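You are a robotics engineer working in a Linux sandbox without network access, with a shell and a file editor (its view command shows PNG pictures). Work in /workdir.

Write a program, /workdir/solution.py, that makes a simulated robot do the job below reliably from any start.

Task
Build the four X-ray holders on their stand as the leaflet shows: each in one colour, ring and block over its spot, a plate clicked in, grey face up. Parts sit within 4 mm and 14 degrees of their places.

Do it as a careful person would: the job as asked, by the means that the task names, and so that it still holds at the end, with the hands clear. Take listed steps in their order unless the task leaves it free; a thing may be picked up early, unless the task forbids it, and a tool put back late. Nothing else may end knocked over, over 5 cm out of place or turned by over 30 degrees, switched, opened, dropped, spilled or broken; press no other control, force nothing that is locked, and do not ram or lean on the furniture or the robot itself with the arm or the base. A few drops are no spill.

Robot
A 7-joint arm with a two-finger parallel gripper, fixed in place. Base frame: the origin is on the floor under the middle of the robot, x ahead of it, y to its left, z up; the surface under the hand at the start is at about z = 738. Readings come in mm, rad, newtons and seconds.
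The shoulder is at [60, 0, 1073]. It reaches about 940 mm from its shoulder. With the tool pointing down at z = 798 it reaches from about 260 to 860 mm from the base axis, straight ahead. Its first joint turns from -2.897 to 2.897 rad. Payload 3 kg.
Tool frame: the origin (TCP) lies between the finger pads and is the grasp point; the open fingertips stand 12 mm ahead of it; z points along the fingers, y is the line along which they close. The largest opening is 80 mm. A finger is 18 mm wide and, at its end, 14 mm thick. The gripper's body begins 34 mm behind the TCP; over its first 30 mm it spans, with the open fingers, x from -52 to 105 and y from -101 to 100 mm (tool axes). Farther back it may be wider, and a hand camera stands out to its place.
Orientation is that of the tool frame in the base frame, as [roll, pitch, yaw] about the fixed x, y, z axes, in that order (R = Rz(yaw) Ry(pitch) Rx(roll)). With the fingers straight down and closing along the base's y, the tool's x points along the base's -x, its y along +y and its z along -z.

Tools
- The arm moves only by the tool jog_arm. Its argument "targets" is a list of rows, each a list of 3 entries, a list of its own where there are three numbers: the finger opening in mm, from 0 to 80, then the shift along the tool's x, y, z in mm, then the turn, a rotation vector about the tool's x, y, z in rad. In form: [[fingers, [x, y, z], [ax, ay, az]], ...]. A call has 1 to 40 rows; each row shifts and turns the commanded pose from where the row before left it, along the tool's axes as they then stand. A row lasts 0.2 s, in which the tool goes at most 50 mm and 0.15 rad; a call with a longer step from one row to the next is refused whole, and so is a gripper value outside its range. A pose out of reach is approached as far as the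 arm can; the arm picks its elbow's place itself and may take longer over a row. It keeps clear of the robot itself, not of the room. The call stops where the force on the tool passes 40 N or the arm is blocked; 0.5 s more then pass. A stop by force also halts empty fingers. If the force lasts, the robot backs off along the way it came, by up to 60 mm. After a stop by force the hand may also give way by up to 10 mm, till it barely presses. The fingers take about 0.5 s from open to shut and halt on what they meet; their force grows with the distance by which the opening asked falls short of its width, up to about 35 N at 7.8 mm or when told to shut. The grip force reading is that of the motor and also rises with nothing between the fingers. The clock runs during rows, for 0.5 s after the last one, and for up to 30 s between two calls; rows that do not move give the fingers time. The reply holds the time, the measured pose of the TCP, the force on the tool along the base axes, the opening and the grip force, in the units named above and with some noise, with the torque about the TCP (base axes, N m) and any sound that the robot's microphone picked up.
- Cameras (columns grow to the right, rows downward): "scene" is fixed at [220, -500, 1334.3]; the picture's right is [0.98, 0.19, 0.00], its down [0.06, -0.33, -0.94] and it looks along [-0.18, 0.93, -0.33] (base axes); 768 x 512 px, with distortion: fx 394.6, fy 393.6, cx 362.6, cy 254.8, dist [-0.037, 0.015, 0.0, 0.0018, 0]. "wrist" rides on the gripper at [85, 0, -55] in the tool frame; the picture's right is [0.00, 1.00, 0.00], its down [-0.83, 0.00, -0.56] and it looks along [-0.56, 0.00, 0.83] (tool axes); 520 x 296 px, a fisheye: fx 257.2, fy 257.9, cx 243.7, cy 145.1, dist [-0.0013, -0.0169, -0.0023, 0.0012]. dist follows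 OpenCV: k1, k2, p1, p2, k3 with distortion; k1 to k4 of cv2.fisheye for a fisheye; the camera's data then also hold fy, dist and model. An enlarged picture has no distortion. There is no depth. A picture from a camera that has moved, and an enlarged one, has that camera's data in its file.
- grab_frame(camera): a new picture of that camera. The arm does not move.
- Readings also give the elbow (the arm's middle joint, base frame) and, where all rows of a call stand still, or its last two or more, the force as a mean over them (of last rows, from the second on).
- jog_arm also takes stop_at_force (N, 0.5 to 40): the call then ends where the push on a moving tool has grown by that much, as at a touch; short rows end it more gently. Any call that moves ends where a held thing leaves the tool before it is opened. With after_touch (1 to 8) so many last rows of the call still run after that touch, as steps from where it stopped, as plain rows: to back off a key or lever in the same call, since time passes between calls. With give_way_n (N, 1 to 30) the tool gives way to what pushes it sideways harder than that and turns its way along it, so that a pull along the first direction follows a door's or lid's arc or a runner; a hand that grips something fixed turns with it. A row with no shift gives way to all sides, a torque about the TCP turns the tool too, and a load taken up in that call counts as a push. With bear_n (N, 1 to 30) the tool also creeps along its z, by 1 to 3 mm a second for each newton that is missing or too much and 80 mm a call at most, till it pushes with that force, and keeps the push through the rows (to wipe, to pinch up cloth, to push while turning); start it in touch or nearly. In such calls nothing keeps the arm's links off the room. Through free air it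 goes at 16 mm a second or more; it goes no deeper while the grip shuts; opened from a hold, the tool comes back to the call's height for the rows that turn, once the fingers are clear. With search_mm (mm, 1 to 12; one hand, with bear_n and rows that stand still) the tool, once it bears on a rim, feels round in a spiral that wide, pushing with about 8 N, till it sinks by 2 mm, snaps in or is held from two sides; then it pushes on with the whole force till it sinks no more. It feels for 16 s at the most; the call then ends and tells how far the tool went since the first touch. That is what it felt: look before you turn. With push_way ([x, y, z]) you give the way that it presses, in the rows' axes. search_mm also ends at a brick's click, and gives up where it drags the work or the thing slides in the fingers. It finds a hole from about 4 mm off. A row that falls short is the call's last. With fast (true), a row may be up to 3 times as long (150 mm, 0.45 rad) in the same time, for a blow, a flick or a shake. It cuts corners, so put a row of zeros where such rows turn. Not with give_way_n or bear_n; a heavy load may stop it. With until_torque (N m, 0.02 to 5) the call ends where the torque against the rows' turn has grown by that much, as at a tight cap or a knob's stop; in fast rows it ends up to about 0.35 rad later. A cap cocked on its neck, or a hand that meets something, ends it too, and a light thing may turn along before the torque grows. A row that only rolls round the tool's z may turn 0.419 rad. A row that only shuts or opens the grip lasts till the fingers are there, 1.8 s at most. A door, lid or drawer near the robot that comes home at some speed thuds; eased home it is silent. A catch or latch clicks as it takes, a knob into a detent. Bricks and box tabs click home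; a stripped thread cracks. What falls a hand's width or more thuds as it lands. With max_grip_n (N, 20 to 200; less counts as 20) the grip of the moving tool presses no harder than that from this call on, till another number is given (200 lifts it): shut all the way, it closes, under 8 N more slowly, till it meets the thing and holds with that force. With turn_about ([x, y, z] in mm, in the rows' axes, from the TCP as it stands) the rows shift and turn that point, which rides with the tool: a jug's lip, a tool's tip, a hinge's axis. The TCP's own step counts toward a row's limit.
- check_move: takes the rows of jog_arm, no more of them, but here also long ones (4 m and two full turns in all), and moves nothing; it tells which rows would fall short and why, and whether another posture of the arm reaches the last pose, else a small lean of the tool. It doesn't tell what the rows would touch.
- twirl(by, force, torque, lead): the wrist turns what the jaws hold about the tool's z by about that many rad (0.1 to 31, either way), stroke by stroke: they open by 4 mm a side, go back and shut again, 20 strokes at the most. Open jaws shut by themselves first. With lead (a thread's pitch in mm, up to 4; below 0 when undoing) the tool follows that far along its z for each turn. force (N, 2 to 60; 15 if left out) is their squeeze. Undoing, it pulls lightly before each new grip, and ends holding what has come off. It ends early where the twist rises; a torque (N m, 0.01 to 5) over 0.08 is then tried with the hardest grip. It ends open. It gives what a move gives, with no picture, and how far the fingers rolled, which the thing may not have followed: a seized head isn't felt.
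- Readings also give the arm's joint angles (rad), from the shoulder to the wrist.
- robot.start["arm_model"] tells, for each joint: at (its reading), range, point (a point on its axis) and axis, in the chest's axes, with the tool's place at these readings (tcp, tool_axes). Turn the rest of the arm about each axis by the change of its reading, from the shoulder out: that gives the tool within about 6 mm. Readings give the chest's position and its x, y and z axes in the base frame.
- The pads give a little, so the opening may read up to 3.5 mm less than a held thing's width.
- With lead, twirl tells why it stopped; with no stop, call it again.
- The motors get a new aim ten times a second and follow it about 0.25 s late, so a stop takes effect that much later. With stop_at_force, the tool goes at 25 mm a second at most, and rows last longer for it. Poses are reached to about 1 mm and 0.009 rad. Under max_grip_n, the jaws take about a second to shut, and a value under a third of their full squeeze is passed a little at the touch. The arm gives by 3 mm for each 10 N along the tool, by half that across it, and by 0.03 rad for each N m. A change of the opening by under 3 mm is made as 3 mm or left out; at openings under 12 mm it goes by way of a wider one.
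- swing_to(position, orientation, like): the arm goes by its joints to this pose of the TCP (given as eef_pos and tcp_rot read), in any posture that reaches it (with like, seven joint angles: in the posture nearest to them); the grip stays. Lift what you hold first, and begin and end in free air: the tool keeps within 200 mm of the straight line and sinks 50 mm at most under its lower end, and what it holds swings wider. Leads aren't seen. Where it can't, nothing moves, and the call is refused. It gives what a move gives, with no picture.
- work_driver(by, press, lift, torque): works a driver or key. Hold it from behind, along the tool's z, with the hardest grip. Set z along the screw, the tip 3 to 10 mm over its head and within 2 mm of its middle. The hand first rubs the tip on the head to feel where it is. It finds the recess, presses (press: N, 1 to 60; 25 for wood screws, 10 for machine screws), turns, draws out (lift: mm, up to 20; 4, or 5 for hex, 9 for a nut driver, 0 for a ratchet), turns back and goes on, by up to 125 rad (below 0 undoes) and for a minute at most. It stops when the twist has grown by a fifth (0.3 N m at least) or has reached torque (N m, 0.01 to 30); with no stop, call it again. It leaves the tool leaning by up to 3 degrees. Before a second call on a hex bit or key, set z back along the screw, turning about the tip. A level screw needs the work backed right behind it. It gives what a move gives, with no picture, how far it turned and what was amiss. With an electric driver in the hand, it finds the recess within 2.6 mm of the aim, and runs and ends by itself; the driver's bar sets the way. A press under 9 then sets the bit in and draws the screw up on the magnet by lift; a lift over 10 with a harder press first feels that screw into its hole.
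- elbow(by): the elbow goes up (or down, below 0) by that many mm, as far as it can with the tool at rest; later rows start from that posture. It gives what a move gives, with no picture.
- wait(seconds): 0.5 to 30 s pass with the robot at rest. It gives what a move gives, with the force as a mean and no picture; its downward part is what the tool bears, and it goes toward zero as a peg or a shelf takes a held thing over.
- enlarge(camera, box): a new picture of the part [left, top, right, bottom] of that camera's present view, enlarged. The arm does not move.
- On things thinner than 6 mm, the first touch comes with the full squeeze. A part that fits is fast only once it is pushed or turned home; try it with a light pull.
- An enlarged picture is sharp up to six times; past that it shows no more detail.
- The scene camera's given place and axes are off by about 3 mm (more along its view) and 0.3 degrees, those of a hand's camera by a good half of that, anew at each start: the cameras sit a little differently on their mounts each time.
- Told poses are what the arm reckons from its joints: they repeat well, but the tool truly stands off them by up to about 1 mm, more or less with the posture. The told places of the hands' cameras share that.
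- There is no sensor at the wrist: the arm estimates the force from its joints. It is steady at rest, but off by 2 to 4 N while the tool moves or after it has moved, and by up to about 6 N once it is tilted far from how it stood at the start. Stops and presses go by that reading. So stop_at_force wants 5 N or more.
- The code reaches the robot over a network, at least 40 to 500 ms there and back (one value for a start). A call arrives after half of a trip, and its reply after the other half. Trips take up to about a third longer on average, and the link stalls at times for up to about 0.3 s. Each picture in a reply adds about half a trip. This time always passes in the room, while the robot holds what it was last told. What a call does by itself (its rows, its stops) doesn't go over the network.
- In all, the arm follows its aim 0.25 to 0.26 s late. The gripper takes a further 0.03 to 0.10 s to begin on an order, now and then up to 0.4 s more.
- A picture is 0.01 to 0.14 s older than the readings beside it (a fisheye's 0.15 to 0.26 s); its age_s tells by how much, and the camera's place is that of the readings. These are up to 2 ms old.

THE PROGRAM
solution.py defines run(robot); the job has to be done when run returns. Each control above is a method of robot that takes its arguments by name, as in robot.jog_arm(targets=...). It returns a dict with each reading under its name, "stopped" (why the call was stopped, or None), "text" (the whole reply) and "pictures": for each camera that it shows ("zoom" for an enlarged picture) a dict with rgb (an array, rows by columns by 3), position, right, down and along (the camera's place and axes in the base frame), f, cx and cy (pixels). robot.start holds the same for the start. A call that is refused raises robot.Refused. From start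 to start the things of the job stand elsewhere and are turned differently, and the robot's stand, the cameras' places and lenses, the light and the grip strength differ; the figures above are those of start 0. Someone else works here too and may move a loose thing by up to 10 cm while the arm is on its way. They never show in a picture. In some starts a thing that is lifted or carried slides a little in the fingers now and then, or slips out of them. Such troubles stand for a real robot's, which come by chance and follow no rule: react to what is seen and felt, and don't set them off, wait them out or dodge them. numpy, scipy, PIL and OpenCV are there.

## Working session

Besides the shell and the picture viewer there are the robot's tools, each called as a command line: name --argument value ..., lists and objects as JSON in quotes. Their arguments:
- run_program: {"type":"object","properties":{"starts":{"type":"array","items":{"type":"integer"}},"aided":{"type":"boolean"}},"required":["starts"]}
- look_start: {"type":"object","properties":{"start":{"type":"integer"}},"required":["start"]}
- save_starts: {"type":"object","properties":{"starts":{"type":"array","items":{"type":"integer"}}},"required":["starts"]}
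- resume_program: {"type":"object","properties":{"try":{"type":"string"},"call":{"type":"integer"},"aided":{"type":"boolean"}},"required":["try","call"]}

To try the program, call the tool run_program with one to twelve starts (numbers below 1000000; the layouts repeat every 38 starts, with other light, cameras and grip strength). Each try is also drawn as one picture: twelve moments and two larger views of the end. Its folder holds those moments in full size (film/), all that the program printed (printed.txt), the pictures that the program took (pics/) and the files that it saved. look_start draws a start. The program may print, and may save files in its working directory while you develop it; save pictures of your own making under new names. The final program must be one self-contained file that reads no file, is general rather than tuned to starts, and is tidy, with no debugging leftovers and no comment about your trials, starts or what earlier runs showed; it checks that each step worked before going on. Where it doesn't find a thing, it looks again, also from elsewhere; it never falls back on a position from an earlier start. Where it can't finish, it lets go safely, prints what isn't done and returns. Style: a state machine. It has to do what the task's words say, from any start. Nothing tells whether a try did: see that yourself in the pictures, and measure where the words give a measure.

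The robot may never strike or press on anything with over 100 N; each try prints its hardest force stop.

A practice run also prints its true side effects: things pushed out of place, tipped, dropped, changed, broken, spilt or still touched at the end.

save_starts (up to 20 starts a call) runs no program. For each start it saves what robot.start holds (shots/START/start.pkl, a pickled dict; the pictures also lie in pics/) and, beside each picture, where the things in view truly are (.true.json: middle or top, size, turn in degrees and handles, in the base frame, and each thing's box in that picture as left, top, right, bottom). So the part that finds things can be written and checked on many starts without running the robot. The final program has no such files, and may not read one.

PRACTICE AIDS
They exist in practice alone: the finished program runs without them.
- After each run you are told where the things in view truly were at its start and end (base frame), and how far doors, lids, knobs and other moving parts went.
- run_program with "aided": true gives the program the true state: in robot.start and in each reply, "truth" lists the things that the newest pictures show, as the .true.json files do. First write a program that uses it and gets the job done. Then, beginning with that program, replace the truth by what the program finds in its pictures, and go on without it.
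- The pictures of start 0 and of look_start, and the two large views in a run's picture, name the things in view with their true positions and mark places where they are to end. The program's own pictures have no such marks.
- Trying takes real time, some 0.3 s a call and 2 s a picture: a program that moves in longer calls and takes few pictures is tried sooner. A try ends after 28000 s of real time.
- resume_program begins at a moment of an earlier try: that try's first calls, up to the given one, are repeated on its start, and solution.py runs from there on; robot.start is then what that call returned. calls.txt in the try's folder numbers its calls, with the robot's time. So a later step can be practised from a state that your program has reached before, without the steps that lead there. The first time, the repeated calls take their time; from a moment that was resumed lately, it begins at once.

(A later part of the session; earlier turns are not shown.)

View /workdir/tmp/a.png

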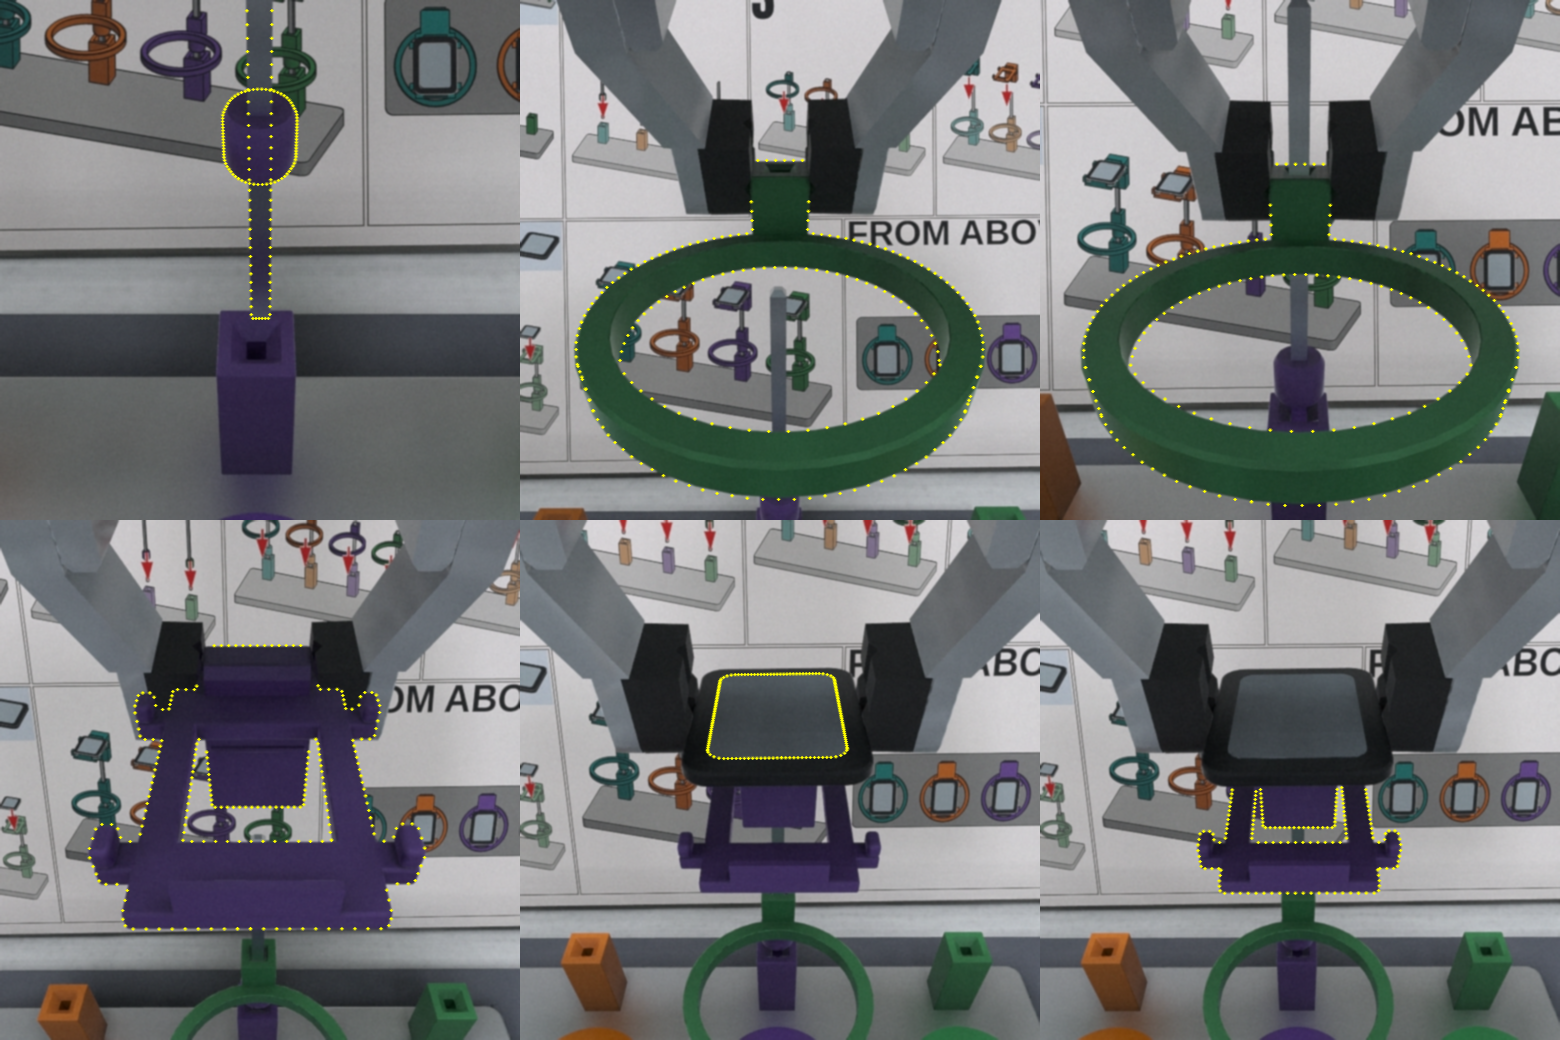

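```bash
cd /workdir && ls && ls src && wc -l src/*.py && cat src/00_head.py src/10_geom.py
```

```text
dev.py
dev2.py
mont.py
pics
py
runs
shots
showlog.py
solution.py
src
start0
tmp
truth.py
00_head.py
10_geom.py
20_model.py
30_vision.py
32_fit.py
40_arm.py
e1.py
e2.py
e3.py
e4.py
e4h.py
e5.py
xkin.py
xlib.py
   16 src/00_head.py
  168 src/10_geom.py
  163 src/20_model.py
  154 src/30_vision.py
  204 src/32_fit.py
  154 src/40_arm.py
   18 src/e1.py
   40 src/e2.py
   12 src/e3.py
   36 src/e4.py
   19 src/e4h.py
    4 src/e5.py
   22 src/xkin.py
   67 src/xlib.py
 1077 total
"""Builds the four X-ray holders on their stand: arms, then rings, then blocks, then plates.

The hand camera finds each part by fitting its outline. Once the stand is found, all poses are in
the mat's frame: origin on the mat under the middle of the socket row, x along that row to the
right, y away from the robot, z up. Lengths are in mm.
"""

import enum
import itertools
from collections import namedtuple

import cv2
import numpy as np
from scipy.spatial import ConvexHull, cKDTree
from scipy.spatial.transform import Rotation

# ---------------------------------------------------------------- geometry

X, Y, Z = np.eye(3)
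rad = np.radians
norm = np.linalg.norm


def unit(v):
    return v / (norm(v, axis=-1, keepdims=True) + 1e-12)


def shift(x=0.0, y=0.0, z=0.0):
    """Poses are 4 x 4 matrices, in mm."""
    T = np.eye(4)
    T[:3, 3] = x, y, z
    return T


def turn(vector):
    T = np.eye(4)
    T[:3, :3] = cv2.Rodrigues(np.array(vector, float))[0]
    return T


def inv(T):
    return np.linalg.inv(T)


def place(T, points):
    return np.asarray(points, float) @ T[:3, :3].T + T[:3, 3]


def rotvec(T):
    return Rotation.from_matrix(T[:3, :3]).as_rotvec()


def nudge(step):
    """The pose of a shift (first three numbers) and a turn (last three)."""
    return shift(*step[:3]) @ turn(step[3:6])


def twist(T):
    return np.r_[T[:3, 3], rotvec(T)]


def about(point, T):
    """The motion T, taken about a point."""
    return shift(*point) @ T @ shift(*-np.asarray(point, float))


def apart(A, B, point=(0, 0, 0)):
    """How far two poses differ: mm at a point of the body, and degrees."""
    return norm(place(A, point) - place(B, point)), np.degrees(norm(rotvec(inv(A) @ B)))


def angle(a, b):
    """Degrees between unit vectors."""
    return np.degrees(np.arccos(np.clip(np.sum(a * b, -1), -1, 1)))


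def between(A, B, s):
    return A @ nudge(twist(inv(A) @ B) * s)


def tip_onto(a, b):
    """The shortest turn that takes direction a to direction b."""
    axis = np.cross(a, b)
    if norm(axis) < 1e-9:
        axis = np.cross(a, X if abs(a[0]) < 0.9 else Y) * 1e-10
    return turn(axis / norm(axis) * np.arctan2(norm(axis), np.dot(a, b)))


def box(x0, x1, y0, y1, z0, z1):
    return np.array([(x, y, z) for x in (x0, x1) for y in (y0, y1) for z in (z0, z1)], float)


def lathe(profile, sides=24, at=(0, 0)):
    """The corners of a body turned about z; the profile lists (radius, z)."""
    a = (np.arange(sides) + 0.5) * 2 * np.pi / sides
    return np.vstack([np.c_[at[0] + r * np.cos(a), at[1] + r * np.sin(a), z + 0 * a] for r, z in profile])


def slab(half_x, half_y, corner, z0, z1):
    """The corners of a flat box with rounded corners."""
    points = lathe([(corner, z0), (corner, z1)], 20)
    return points + np.sign(points) * [half_x - corner, half_y - corner, 0]


def hoop(inner, outer, height, centre_y, sides=36):
    points = lathe([(inner, 0), (outer, 0), (inner, height), (outer, height)], sides, (0, centre_y))
    points = points.reshape(4, sides, 3)
    return [np.vstack([points[:, k - 1], points[:, k]]) for k in range(sides)]


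def skin(pieces, step):
    """Points on the faces of convex pieces, about a step apart."""
    points = list(pieces)
    for piece in pieces:
        for a, b, c in piece[ConvexHull(piece).simplices]:
            s, t = np.meshgrid(*(np.linspace(0, 1, int(1.5 * norm(e - a) / step) + 2) for e in (b, c)))
            inside = s + t <= 1
            points.append(a + np.outer(s[inside], b - a) + np.outer(t[inside], c - a))
    points = np.vstack(points)
    return points[np.unique((points / step).round(), axis=0, return_index=True)[1]]


def sphere(count):
    """Directions spread evenly all round."""
    z = (np.arange(count) + 0.5) / count * 2 - 1
    a = np.arange(count) * np.pi * (3 - 5 ** 0.5)
    return np.c_[np.sqrt(1 - z * z) * np.cos(a), np.sqrt(1 - z * z) * np.sin(a), z]


class Shape:
    """A rigid body made of convex pieces, with points sampled along its edges."""

    def __init__(self, pieces, step=1.5, per_edge=1):
        self.pieces = pieces
        self.corners = np.vstack(pieces)
        self.middle = (self.corners.min(0) + self.corners.max(0)) / 2
        self.radius = norm(self.corners - self.middle, axis=1).max()
        planes, ends, shares, faces, first = [], [], [], [], 0
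        for piece in pieces:
            hull = ConvexHull(piece)
            planes.append(np.unique(hull.equations.round(5), axis=0))
            for i, neighbours in enumerate(hull.neighbors):
                for k, j in enumerate(neighbours):
                    normals = hull.equations[[i, j], :3]
                    if j < i or normals[0] @ normals[1] > 0.9999:
                        continue
                    a, b = np.delete(hull.simplices[i], k)
                    count = max(per_edge, round(norm(piece[a] - piece[b]) / step))
                    ends += [(first + a, first + b)] * count
                    shares += list((np.arange(count) + 0.5) / count)
                    faces += [normals] * count
            first += len(piece)
        self.planes = np.vstack(planes)
        self.starts = np.cumsum([0] + [len(p) for p in planes[:-1]])
        self.ends, self.shares, self.faces = np.array(ends), np.array(shares)[:, None], np.array(faces)
        a, b = self.corners[self.ends.T]
        self.points, self.tangents = a + (b - a) * self.shares, unit(b - a)

    def hit(self, eye, points):
        """Where the rays from the eye first meet the body: 1 is at the points, inf is nowhere."""
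        slope = (points - eye) @ self.planes[:, :3].T + 1e-12
        at = -(self.planes[:, :3] @ eye + self.planes[:, 3]) / slope
        enter = np.maximum.reduceat(np.where(slope < 0, at, 0), self.starts, axis=1)
        leave = np.minimum.reduceat(np.where(slope > 0, at, np.inf), self.starts, axis=1)
        return np.where(enter < leave, enter, np.inf).min(1)

    def distance(self, points):
        """A lower bound of the points' distances from the body; below 0 inside it."""
        over = points @ self.planes[:, :3].T + self.planes[:, 3]
        return np.maximum.reduceat(over, self.starts, axis=1).min(1)

    def outline(self, eye, margin=0.6):
        """The points of the outline as seen from the eye, and their outward directions."""
        sight = unit(self.points - eye)
        facing = np.einsum("nkj,nj->nk", self.faces, sight)
        on = facing[:, 0] * facing[:, 1] < 0
        points, out = self.points[on], unit(np.cross(self.tangents[on], sight[on]))
        out *= np.sign(np.einsum("nkj,nj->n", self.faces[on], out))[:, None]
        free = np.isinf(self.hit(eye, points + 0.03 * out))
        points, out = points[free], out[free]
        free = np.isinf(self.hit(eye, points + margin * out))
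        return points[free], out[free]
```

```bash
cd /workdir && cat src/20_model.py
```

```text
# ---------------------------------------------------------------- the hand, the mat and the parts

def prism(profile, half_width):
    """The corners of a body drawn along y; the profile lists (x, z)."""
    return np.array([(x, y, z) for x, z in profile for y in (-half_width, half_width)], float)


PAD_MIDDLE = 3.0
FINGER = Shape([box(-9, 9, 0, 14.5, -6, 12),
                np.vstack([box(-9.5, 9.5, 8, 15, -7, -6), box(-11, 11, 12, 26, -34, -22)])], step=5)
PALM = Shape([prism([(-19, -34), (19, -34), (-22, -42), (22, -42), (-32, -115), (32, -115)], 103),
              box(-52, -28, -17, 17, -82, -46),
              prism([(78, -65), (97, -51), (111, -72), (92, -85)], 14),
              prism([(28, -90), (32, -101), (83, -66), (88, -77)], 6),
              box(-45, 45, -90, 45, -165, -108),
              lathe([(55, -270), (55, -160)], 8)], step=20)

BENCH_Z, STAND_Z, SOCKET_Z, ARM_TOP_Z = -10.0, 14.0, 49.7, 139.0
SOCKETS_X = (-117.0, -39.0, 39.0, 117.0)
SPOT_Y, SPOT_RADIUS = -41.0, 25.0
SOCKET = box(-7.9, 7.9, -7.9, 7.9, STAND_Z, SOCKET_Z)
SPOT = lathe([(SPOT_RADIUS, STAND_Z - 0.05), (SPOT_RADIUS, STAND_Z)], 48, (0, SPOT_Y))
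STATIONS = [Shape([SOCKET + x * X, SPOT + x * X], step=2.5) for x in SOCKETS_X]
ARM_CUPS = [np.array([x, y, 0.0]) for y in (-208, -133) for x in (-115, -50)]
PLATE_RESTS = [np.array([x, y, 0.0]) for y in (-213, -133) for x in (40, 115)]
PEGS = [np.array([x, -118, 0.0]) for x in (-285, -205, 205, 285)]
FIXTURES = Shape([box(-8, 8, -8, 8, 0, 22.5) + at for at in ARM_CUPS]
                 + [box(-10, 10, -15, 15, 0, 8.8) + at for at in PLATE_RESTS]
                 + [box(-2, 2, -2, 2, 0, 28) + at for at in PEGS]
                 + [SOCKET + x * X for x in SOCKETS_X], step=20)
LEAFLET_ZONE = np.vstack([box(-205, 250, 62, 64, -10, -9), box(-205, 250, 208, 240, 262, 263)])
TUB_ZONE = box(-590, -238, 56, 200, -10, 95)
FIXED_POINTS = np.vstack([skin(FIXTURES.pieces, 4), skin([LEAFLET_ZONE, TUB_ZONE], 12)])
WALL_X = 570.0


def ground(points, margin=0.0):
    """The height of the bench, mat or stand under the points."""
    x, y = np.abs(points[..., 0]) - margin, points[..., 1]
    on_mat = (x < 337.5) & (np.abs(y + 113.5) - margin < 158.5)
    on_stand = (x < 155) & (np.abs(y + 28.5) - margin < 46)
    return np.where(on_stand, STAND_Z, np.where(on_mat, 0.0, BENCH_Z))


Grasp = namedtuple("Grasp", "tool width opening cost final")
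Rest = namedtuple("Rest", "down tipping")


class Kind:
    """One kind of part: its shape, how it can lie and be held, and where it belongs.

    looks lists the shapes seen in pictures, each with its colour (None for the holder's own).
    seat is its place over the socket's foot; it enters lead mm above that and is let go at
    release mm above it. grips lists (pad's middle, closing axis, width, cost, leans): a grip is
    good for mounting where the hand leans toward the robot by an angle in that range of degrees.
    """

    def __init__(self, name, pieces, looks, weight_at, folds, seat, lead, release, grips):
        self.name, self.looks, self.weight_at = name, looks, np.array(weight_at, float)
        self.seat, self.lead, self.release = shift(*seat), lead, release
        self.solid = Shape(pieces, step=6)
        self.fine, self.coarse = skin(pieces, 1.4), skin(pieces, 4)
        self.symmetries = [turn(Z * 2 * np.pi * k / folds) for k in range(folds)]
        self.rests = sorted(self.find_rests(), key=lambda rest: rest.down[2])
        self.grasps = [grasp for grip in grips for grasp in self.find_grasps(*grip)]

    def find_rests(self):
        """The faces that it can lie on, each with the angle by which it tips back onto it."""
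        corners = self.solid.corners - self.weight_at
        for plane in np.unique(ConvexHull(corners).equations.round(4), axis=0):
            down, height = unit(plane[:3]), -plane[3]
            face = place(tip_onto(down, Z), corners[corners @ down > height - 0.05])[:, :2]
            room = -ConvexHull(face, qhull_options="QJ").equations[:, 2].max()
            tipping = np.degrees(np.arctan2(room, height))
            if tipping > 7:
                yield Rest(down, tipping)

    def find_grasps(self, point, closing, width, cost, leans):
        for side, lean, back in itertools.product((1, -1), range(-180, 180, 6), (0, 2, 4, 6)):
            y = -side * np.asarray(closing, float)
            axes = np.eye(4)
            axes[:3, :3] = np.c_[np.cross(y, -Z), y, -Z]
            tool = shift(*point) @ axes @ turn(-Y * rad(lean)) @ shift(z=-PAD_MIDDLE - back)
            points = place(inv(tool), self.coarse)
            opening = min(width + 14, 80)
            if min(finger_room(points, w) for w in (width + 2, opening)) < 0.7 or PALM.distance(points).min() < 4:
                continue
            final = bool(leans) and side == 1 and leans[0] <= lean <= leans[2]
            yield Grasp(tool, width, opening, cost + 2 * back + (0.3 * abs(lean - leans[1]) if final else 0), final)


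def finger_room(points, opening):
    """The distance of points (in tool axes) from the fingers."""
    return FINGER.distance(np.c_[points[:, 0], np.abs(points[:, 1]) - opening / 2, points[:, 2]]).min(initial=99)


def arm_kind():
    collar = lathe([(4.3, 40.9), (5.7, 41.5), (6.35, 43), (6.35, 51.8), (5.7, 53.3), (4.3, 53.9)])
    shaft = np.vstack([box(-1.9, 1.9, -1.9, 1.9, 0, 123), box(-1, 1, -1, 1, 124, 125)])
    looks = [(Shape([collar], step=0.7, per_edge=2), None), (Shape([shaft], step=2.5, per_edge=6), "metal")]
    grips = [((0, 0, z), X, 4, (112 - z) / 4, (-20, 18, 96)) for z in (112, 96, 80, 68)]
    grips.append(((0, 0, 47.5), X, 13, 5, None))
    return Kind("arm", [collar, shaft], looks, (0, 0, 60), 4, (0, 0, STAND_Z), SOCKET_Z - STAND_Z, 0, grips)


def ring_kind():
    pieces = hoop(26.15, 31.05, 6, -36) + [box(-5.9, 5.9, -6, 6, 0, 18)]
    grips = [((0, 1.5, 16.5), X, 12, 0, (-12, 12, 36)), ((0, 4, 9), X, 12, 4, None)]
    for a in rad(np.arange(-240, 61, 30)):
        way = np.array([np.cos(a), np.sin(a), 0])
        grips.append((28.6 * way + [0, -36, 6], way, 5, 3, None))
        grips.append((28.6 * way + [0, -36, 2], way, 5, 3, None))
    return Kind("ring", pieces, [(Shape(pieces, step=2), None)], (0, -25, 4.7), 1,
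                (0, 0, 67.5), ARM_TOP_Z - 67.5, 25, grips)


def block_kind():
    low, top = 30.35, 33.0
    pieces = [box(-10.95, 10.95, -5.9, 5.9, 0, top), box(-10.95, 10.95, -12.5, -5, low, top),
              box(-15, 15, -22.9, -11.5, low, top), box(-15, 15, -60.5, -49.1, low, top)]
    for s in (-1, 1):
        pieces.append(box(10 * s, 15 * s, -50, -22, low, top))
        pieces.append(np.array([(x, -36 + s * y, top + z) for x in (-9.05, 9.05)
                                for y, z in ((24.5, 0), (24.5, 4.8), (23.2, 4.8), (21.9, 2.8), (21.9, 0))]))
        for y in (-51.5, -20.5):
            pieces.append(box(14 * s, 19.45 * s, y - 2.4, y + 2.4, low, top))
            pieces.append(box(17.1 * s, 19.45 * s, y - 2.4, y + 2.4, top, top + 3))
    grips = [((0, 2, 24), X, 22, 0, (-30, 6, 24)), ((0, 0, 10), X, 22, 2, None), ((0, -36, 31.5), X, 30, 6, None)]
    grips += [((x, 0, 10), Y, 12, 2, None) for x in (-4, 4)]
    grips += [((x, -27.3, 31), Y, 66.5, 4, None) for x in (-5, 5)]
    return Kind("block", pieces, [(Shape(pieces), None)], (0, -10.5, 21), 1, (0, 0, 117), ARM_TOP_Z - 117, 0, grips)


def plate_kind():
    sleeve = slab(16.5, 21.5, 5, -1.5, 1.5)
    looks = [(Shape([slab(12.1, 17.1, 3.2, 1.5, 1.55)], step=0.7), "label")]
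    grips = [((0, 0, 3.5), X, 33, 0, (-6, 0, 24)), ((0, 0, -3.5), X, 33, 0, None)]
    grips += [((0, y, z), X, 33, 2, None) for y in (-12, 12) for z in (-5, 5)]
    grips += [((0, 0, z), Y, 43, 3, None) for z in (-5, 5)]
    return Kind("plate", [sleeve], looks, (0, 0, 0), 2, (0, -36, 151.5), 5, 0, grips)


ARM, RING, BLOCK, PLATE = STEPS = arm_kind(), ring_kind(), block_kind(), plate_kind()


class Part:
    """A part of the set, and what is known of it now."""

    def __init__(self, kind, colour, socket_x):
        self.kind, self.colour = kind, colour
        self.seat = shift(socket_x) @ kind.seat
        self.looks = [(shape, own or colour) for shape, own in kind.looks]
        self.pose = None
        self.done = False
        self.tries = 0

    def __str__(self):
        return f"{self.colour} holder's {self.kind.name}"

    def middle(self):
        return place(self.pose, self.kind.solid.middle)
```

```bash
cd /workdir && cat src/30_vision.py src/32_fit.py
```

```text
# ---------------------------------------------------------------- pictures

HUES = {"teal": (180, 26), "orange": (26, 26), "purple": (272, 28), "green": (128, 27)}
MOUNT = np.array([[0, -0.8268, -0.5625, 84.2], [1, 0, 0, 0], [0, -0.5625, 0.8268, -55], [0, 0, 0, 1]])


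def sample(image, uv):
    """The image at pixel places of any shape; 0 outside it."""
    flat = np.asarray(uv, np.float32).reshape(-1, 2)
    grid = np.vstack([flat, np.zeros((1000 - len(flat) % 1000, 2), np.float32)]).reshape(-1, 1000, 2)
    values = cv2.remap(image, grid, None, cv2.INTER_LINEAR).reshape(-1, *image.shape[2:])
    return values[:len(flat)].reshape(*np.shape(uv)[:-1], *image.shape[2:])


class Lens:
    """Maps between the hand camera's own axes and its pixels."""

    def __init__(self, data):
        self.focal = np.array([data["f"], data.get("fy", data["f"])], float)
        self.centre = np.array([data["cx"], data["cy"]], float)
        self.size = np.array(data["rgb"].shape[1::-1])
        self.bend = np.r_[np.array(data["dist"])[::-1], 1] if data.get("model") == "fisheye" else None

    def pixels(self, points):
        xy, depth = points[..., :2], points[..., 2:]
        if self.bend is None:
            return xy / np.maximum(depth, 1e-3) * self.focal + self.centre
        off = norm(xy, axis=-1, keepdims=True) + 1e-9
        ray = np.arctan2(off, depth)
        return xy / off * ray * np.polyval(self.bend, np.minimum(ray, 1.5) ** 2) * self.focal + self.centre

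    def rays(self, uv):
        xy = (np.asarray(uv, float) - self.centre) / self.focal
        if self.bend is not None:
            ray = bent = norm(xy, axis=-1, keepdims=True) + 1e-9
            for _ in range(5):
                ray = bent / np.polyval(self.bend, ray ** 2)
            xy = xy / bent * np.tan(np.minimum(ray, 1.5))
        return unit(np.concatenate([xy, np.ones_like(xy[..., :1])], -1))

    def shows(self, uv, border=0):
        return ((uv >= border) & (uv <= self.size - 1 - border)).all(-1)


class Picture:
    """A picture of the hand camera, with the pose of the tool when it was taken."""

    def __init__(self, data, frame, mount, white):
        self.lens = Lens(data)
        told = shift(*data["position"])
        told[:3, :3] = Rotation.from_matrix(np.c_[data["right"], data["down"], data["along"]]).as_matrix()
        self.tool = frame @ told @ inv(MOUNT)
        self.set_mount(mount)
        self.rgb = cv2.GaussianBlur(data["rgb"].astype(np.float32), (0, 0), 0.8) / np.float32(white)
        self.hiders = []
        self.maps = {}

    def set_mount(self, mount):
        self.pose = self.tool @ mount
        self.eye = self.pose[:3, 3]

    def pixels(self, points):
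        return self.lens.pixels((np.asarray(points, float) - self.eye) @ self.pose[:3, :3])

    def rays(self, uv):
        return self.lens.rays(uv) @ self.pose[:3, :3].T

    def at_height(self, uv, z):
        rays = self.rays(uv)
        return self.eye + rays * (z - self.eye[2]) / np.minimum(rays[..., 2:], -1e-3)

    def hidden(self, points):
        """Which points lie behind the fingers or another known body."""
        behind = np.zeros(len(points), bool)
        for shape, pose in self.hiders:
            back = inv(pose)
            behind |= shape.hit(place(back, self.eye), place(back, points)) < 1
        return behind

    def likeness(self, colour):
        """For each pixel, how much it looks like that colour, from 0 to 1."""
        if colour not in self.maps:
            hue, saturation, value = cv2.split(cv2.cvtColor(self.rgb, cv2.COLOR_RGB2HSV))
            strength = saturation * value / (value + 15)
            if colour in HUES:
                middle, width = HUES[colour]
                off = np.abs((hue - middle + 180) % 360 - 180)
                like = np.clip((width - off) / 10 + 0.5, 0, 1) * np.clip((strength - 0.15) / 0.16, 0, 1)
            else:
                like = np.clip((0.36 - strength) / 0.12, 0, 1)
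            self.maps[colour] = like
        return self.maps[colour]


class Edges:
    """Where the outline of a body at a guessed pose really lies in a picture."""

    def __init__(self, picture, shape, colour, pose, reach):
        self.picture = picture
        points, out = shape.outline(place(inv(pose), picture.eye))
        world, beside = place(pose, points), place(pose, points + 0.5 * out)
        seen = picture.lens.shows(picture.pixels(world), 4) & ~picture.hidden(world) & ~picture.hidden(beside)
        self.points, world, beside = points[seen], world[seen], beside[seen]
        uv = picture.pixels(world)
        along = picture.pixels(world + np.cross(unit(world - picture.eye), beside - world)) - uv
        across = picture.pixels(beside) - uv
        self.normals = unit(along[:, ::-1] * [1, -1])
        self.normals *= np.sign((self.normals * across).sum(1, keepdims=True))
        self.scale = 2 * np.median(norm(across, axis=1)) if len(uv) else 1.0
        self.uv, self.found = self.search(uv, colour, int(np.clip(reach * self.scale, 3, 60)))

    def search(self, uv, colour, reach):
        steps = np.arange(-reach - 3, reach + 4)
        lines = uv[:, None] + steps[:, None] * self.normals[:, None]
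        side = (self.normals[:, ::-1] * [1, -1])[:, None]
        rgb = sum(sample(self.picture.rgb, lines + k * side) for k in (-1.5, 0, 1.5)) / 3
        like = sample(self.picture.likeness(colour), lines)
        slope = norm(rgb[:, 2:] - rgb[:, :-2], axis=2)
        before, here, after = slope[:, 1:-3], slope[:, 2:-2], slope[:, 3:-1]
        inner, outer = like[:, :-6], like[:, 6:]
        if colour in HUES:
            score = np.clip(inner - 0.7 * outer, 0, 1) * here / (here + 6)
        elif colour == "label":
            light = rgb.mean(2) + 10
            score = inner * np.clip(1.6 - 2 * light[:, 6:] / light[:, :-6], 0, 1) * here / (here + 10)
        else:
            score = here / (here + 12)
        inside = self.picture.lens.shows(lines)
        score = score * (here >= before) * (here > after) * inside[:, :-6] * inside[:, 6:]
        best = (score / (1 + 2 * (steps[3:-3] / reach) ** 2)).argmax(1)
        a, b, c, score = (v[np.arange(len(uv)), best] for v in (before, here, after, score))
        offset = best - reach + np.clip(0.5 * (a - c) / (a - 2 * b + c - 1e-6), -0.5, 0.5)
        return uv + offset[:, None] * self.normals, np.where(score > 0.16, score, 0)

    def errors(self, pose, camera_step=None):
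        """The distances in mm from the outline at that pose to the edges."""
        camera = self.picture.pose if camera_step is None else self.picture.pose @ camera_step
        uv = self.picture.lens.pixels(place(inv(camera) @ pose, self.points))
        return ((uv - self.uv) * self.normals).sum(1) / self.scale


def solve(errors, weights, spread, offset, width):
    """A robust least-squares step. The unknowns stand at offset from a guess that is good to spread."""
    size = np.minimum(spread, 1) * 1e-3
    base = errors(0 * size)
    slopes = np.stack([(errors(step) - base) / step.sum() for step in np.diag(size)], 1)
    step = 0 * size
    for _ in range(5):
        w = weights / (1 + ((base + slopes @ step) / width) ** 2) ** 2 / (0.3 + width) ** 2
        step = -np.linalg.solve(slopes.T * w @ slopes + np.diag(spread ** -2.0),
                                slopes.T * w @ base + offset * spread ** -2.0)
    return step


Fit = namedtuple("Fit", "pose share length")
WIDE, NARROW = (7, 5, 3.5, 2.5, 1.5, 1, 0.7), (2.5, 1.5, 1, 0.7, 0.5)
LOOSE = (6, 6, 6, 0.3, 0.3, 0.3)


def merit(found):
    """The length of outline that was matched, less what was not."""
    return found.length * (2.5 * found.share - 1.5)


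def trace(pictures, looks, pose, reach):
    return [Edges(picture, shape, colour, pose, reach) for picture in pictures for shape, colour in looks]


def trust(edges):
    return np.concatenate([0.2 * e.found * min(1, e.scale / 3) ** 2 for e in edges])


def judge(edges, pose):
    """How much of the outline in view lies on an edge."""
    good = np.concatenate([(e.found > 0) & (np.abs(e.errors(pose)) < 0.4 + 0.7 / e.scale) for e in edges])
    return Fit(pose, good.sum() / max(len(good), 40), len(good))


def fit(pictures, looks, pose, spread=LOOSE, reaches=WIDE, frame=None):
    """Fits a body's outline to the pictures. Its pose may be off by spread along and about frame's axes."""
    frame = shift(*place(pose, looks[0][0].middle)) if frame is None else frame
    within, offset = inv(frame) @ pose, np.zeros(6)

    def errors(step):
        moved = frame @ nudge(offset + step) @ within
        return np.concatenate([e.errors(moved) for e in edges])

    for reach in reaches:
        edges = trace(pictures, looks, pose, reach)
        offset += solve(errors, trust(edges), np.array(spread, float), offset, reach / 2)
        pose = frame @ nudge(offset) @ within
    return judge(edges, pose)


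def fit_mount(pictures, looks, pose):
    """Fits the level stand and the camera's true place on the hand to pictures from all sides."""
    spread, offset = np.array([20, 20, 20, 0.001, 0.001, 0.1, 2, 2, 2.5, 0.004, 0.004, 0.004]), np.zeros(12)

    def errors(step):
        stand, camera = pose @ nudge((offset + step)[:6]), inv(nudge(offset[6:])) @ nudge((offset + step)[6:])
        return np.concatenate([e.errors(stand, camera) for e in edges])

    for reach in WIDE:
        edges = trace(pictures, looks, pose @ nudge(offset[:6]), reach)
        offset += solve(errors, trust(edges), spread, offset, reach / 2)
        for picture in pictures:
            picture.set_mount(MOUNT @ nudge(offset[6:]))
    return judge(edges, pose @ nudge(offset[:6])), MOUNT @ nudge(offset[6:])


# ---------------------------------------------------------------- searching the pictures

def plane_grid(frame, half, cell):
    """A square grid of points in the frame's x-y plane."""
    x, y = np.meshgrid(*[np.arange(-round(half / cell), round(half / cell) + 1) * cell] * 2)
    return place(frame, np.stack([x, y, 0 * x], -1))


def guess_stand(picture, height):
    """The stand's pose and its colours from left to right, by the row of four spots."""
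    cell = 4.0
    grid = plane_grid(shift(*picture.at_height(picture.lens.centre, height)), 500, cell)
    off = norm(plane_grid(np.eye(4), 36, cell), axis=-1)
    spot, round_it = off < SPOT_RADIUS - 3, (off > SPOT_RADIUS + 4) & (off < 37)
    kernel = np.float32(spot / spot.sum() - round_it / round_it.sum())
    maps = {c: cv2.filter2D(sample(picture.likeness(c), picture.pixels(grid)), -1, kernel) for c in HUES}
    peaks = []
    for score in maps.values():
        rows, columns = np.nonzero((score > 0.3) & (score >= cv2.dilate(score, np.ones((9, 9)))))
        peaks += list(grid[rows, columns])
    best, guess = 1.6, None
    for (a, b), (i, j) in itertools.product(itertools.permutations(peaks, 2), itertools.combinations(SOCKETS_X, 2)):
        if abs(norm(b - a) / (j - i) - 1) > 0.15 or np.cross(b - a, a)[2] < 0:
            continue
        spots = np.array([a + (b - a) * (x - i) / (j - i) for x in SOCKETS_X])
        scores = {c: sample(score, (spots - grid[0, 0])[:, :2] / cell) for c, score in maps.items()}
        for colours in itertools.permutations(HUES):
            total = sum(scores[c][k] for k, c in enumerate(colours))
            if total > best:
                middle = picture.eye + (spots.mean(0) - picture.eye) * (j - i) / norm(b - a)
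                pose = shift(*middle) @ tip_onto(X, unit(b - a)) @ shift(0, -SPOT_Y, -STAND_Z)
                best, guess = total, (pose, colours)
    return guess


def cover(picture, bodies):
    """The pixels that the bodies take up."""
    mask = np.zeros(picture.rgb.shape[:2], np.uint8)
    for shape, pose in bodies:
        for piece in shape.pieces:
            uv = picture.pixels(place(pose, piece))
            if np.abs(uv).max() < 1e4:
                cv2.fillConvexPoly(mask, cv2.convexHull(uv.round().astype(np.int32)), 1)
    return cv2.dilate(mask, np.ones((5, 5), np.uint8)) > 0


def on_bench(points):
    """Whether points lie over the open part of the bench."""
    x, y, z = np.moveaxis(points, -1, 0)
    behind = ((np.abs(x - 22) < 215) & (y > 75 + 0.5 * z)) | ((x < -250) & (y > 80))
    return (np.abs(x) < WALL_X) & (y > -345) & (y < 340) & ~behind


def blobs(picture, colour, known, height, areas):
    """The middles of the patches of a colour that no known body explains, if they lie at that height."""
    mask = np.uint8((picture.likeness(colour) > 0.5) & ~known)
    count, labels = cv2.connectedComponents(cv2.dilate(mask, np.ones((5, 5), np.uint8)))
    sizes = np.bincount(labels[mask > 0], minlength=count)
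    for label in np.argsort(-sizes)[:8]:
        if sizes[label] > 20:
            uv = np.argwhere((labels == label) & (mask > 0)).mean(0)[::-1]
            point = picture.at_height(uv, height)
            rays = picture.rays([uv, uv + [1, 0], uv + [0, 1]])
            area = sizes[label] * norm(np.cross(*(rays[1:] - rays[0]))) * norm(point - picture.eye) ** 2
            if on_bench(point) and areas[0] < area < areas[1]:
                yield point


def guess_by_shape(picture, part, known, point):
    """The poses near a point in which a ring or block best fills the patch of its colour."""
    cell, kind = 2.0, part.kind
    facing = shift(*point) @ tip_onto(Z, unit(point - picture.eye))
    half = round((kind.solid.radius + 4) / cell)
    grid = plane_grid(facing, half * cell + 40, cell)
    worth = np.where(known, 0, 2 * picture.likeness(part.colour) - 1).astype(np.float32)
    seen = sample(worth, picture.pixels(grid))
    downs = [(rest.down, 1.1) for rest in kind.rests] + [(-Z, 1.1)] + [(down, 1.0) for down in sphere(70)]
    guesses = []
    for down, favour in downs:
        lying = tip_onto(down, -Z) @ shift(*-kind.solid.middle)
        for yaw in rad(np.arange(0, 360, 15)):
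            pose = turn(Z * yaw) @ lying
            columns, rows = ((place(pose, kind.fine) @ facing[:3, :2]) / cell + half).round().astype(int).T
            shadow = np.zeros((2 * half + 1,) * 2, np.float32)
            shadow[rows, columns] = 1
            shadow *= cv2.blur(shadow, (3, 3)) ** 3
            _, score, _, (column, row) = cv2.minMaxLoc(cv2.matchTemplate(seen, shadow, cv2.TM_CCORR))
            guesses.append((score * favour, shift(*grid[row + half, column + half]) @ pose))
    guesses.sort(key=lambda guess: -guess[0])
    chosen = []
    for score, pose in guesses[:80]:
        if score > max(25, 0.7 * guesses[0][0]) and all(apart(pose, other)[1] > 24 for other in chosen):
            chosen.append(pose)
    return chosen[:8]


def guess_lying_arm(picture, collar):
    """The poses of an arm with its collar at that point, by the straight edges of its shaft."""
    along = np.r_[np.arange(4, 38, 2.0), np.arange(58, 122, 2.0)] - 47.4
    guesses = []
    for slope, yaw in itertools.product(rad([-3.5, -14, 8, 20, 35, 55]), rad(np.arange(0, 360, 1.0))):
        way = np.array([np.cos(yaw) * np.cos(slope), np.sin(yaw) * np.cos(slope), np.sin(slope)])
        across = unit(np.cross(way, collar - picture.eye))
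        strips = collar + along[:, None, None] * way + np.array([-3.8, -1, 1, 3.8])[:, None] * across
        light = np.log(sample(picture.rgb, picture.pixels(strips)).mean(-1) + 10)
        contrast = np.minimum(np.abs(light[:, 1:3] - light[:, :1]), np.abs(light[:, 1:3] - light[:, 3:])).max(1)
        score = np.minimum(contrast, 0.15).mean() - 0.01 * abs(slope + 0.06)
        guesses.append((score, shift(*collar) @ tip_onto(Z, way) @ shift(z=-47.4)))
    chosen = []
    for score, pose in sorted(guesses, key=lambda guess: -guess[0])[:60]:
        if all(angle(pose[:3, 2], other[:3, 2]) > 10 for other in chosen):
            chosen.append(square_up(pose))
    return chosen[:5]


def square_up(pose):
    """An arm's pose rolled so that its sides are upright, as the fingers will take them."""
    pose = pose.copy()
    pose[:3, 0] = unit(np.cross(Z, pose[:3, 2]))
    pose[:3, 1] = np.cross(pose[:3, 2], pose[:3, 0])
    return pose


def guess_plates(picture, known, height):
    """The poses at that height where a plate shows: a light face in a dark rim, or a dark back."""
    cell = 1.5
    corners = picture.at_height(np.array([(0, 0), (0, 1), (1, 0), (1, 1), (0.5, 0.5)]) * picture.lens.size, height)
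    grid = plane_grid(shift(*corners[-1]), np.clip(np.abs(corners - corners[-1]).max(), 60, 330), cell)
    uv = picture.pixels(grid)
    light = np.log(sample(picture.rgb, uv).mean(-1) + 10)
    free = on_bench(grid) & picture.lens.shows(uv, 10) & (sample(np.float32(known), uv) < 0.5)
    patch = plane_grid(np.eye(4), 33, cell)
    guesses = []
    for flip in (0, np.pi):
        scores, yaws = [], rad(np.arange(0, 180, 10))
        for yaw in yaws:
            x, y, _ = np.moveaxis(np.abs(place(turn(-Z * yaw), patch)), -1, 0)
            out = np.maximum(x - 16.5, y - 21.5)
            face, rim, round_it = (cv2.filter2D(light, -1, np.float32(zone / zone.sum()))
                                   for zone in (out < -5.5, np.abs(out + 2) < 1.3, np.abs(out - 3) < 1.5))
            scores.append(free * (round_it - np.maximum(face, rim) if flip else np.minimum(face - rim, 4 * (round_it - rim))))
        score, best = np.max(scores, 0), np.argmax(scores, 0)
        peaks = np.argwhere((score > 0.15) & (score >= cv2.dilate(score, np.ones((25, 25)))))
        for row, column in sorted(peaks, key=lambda peak: -score[tuple(peak)])[:5]:
            guesses.append(shift(*grid[row, column]) @ turn(Z * yaws[best[row, column]]) @ turn(Y * flip))
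    return guesses
```

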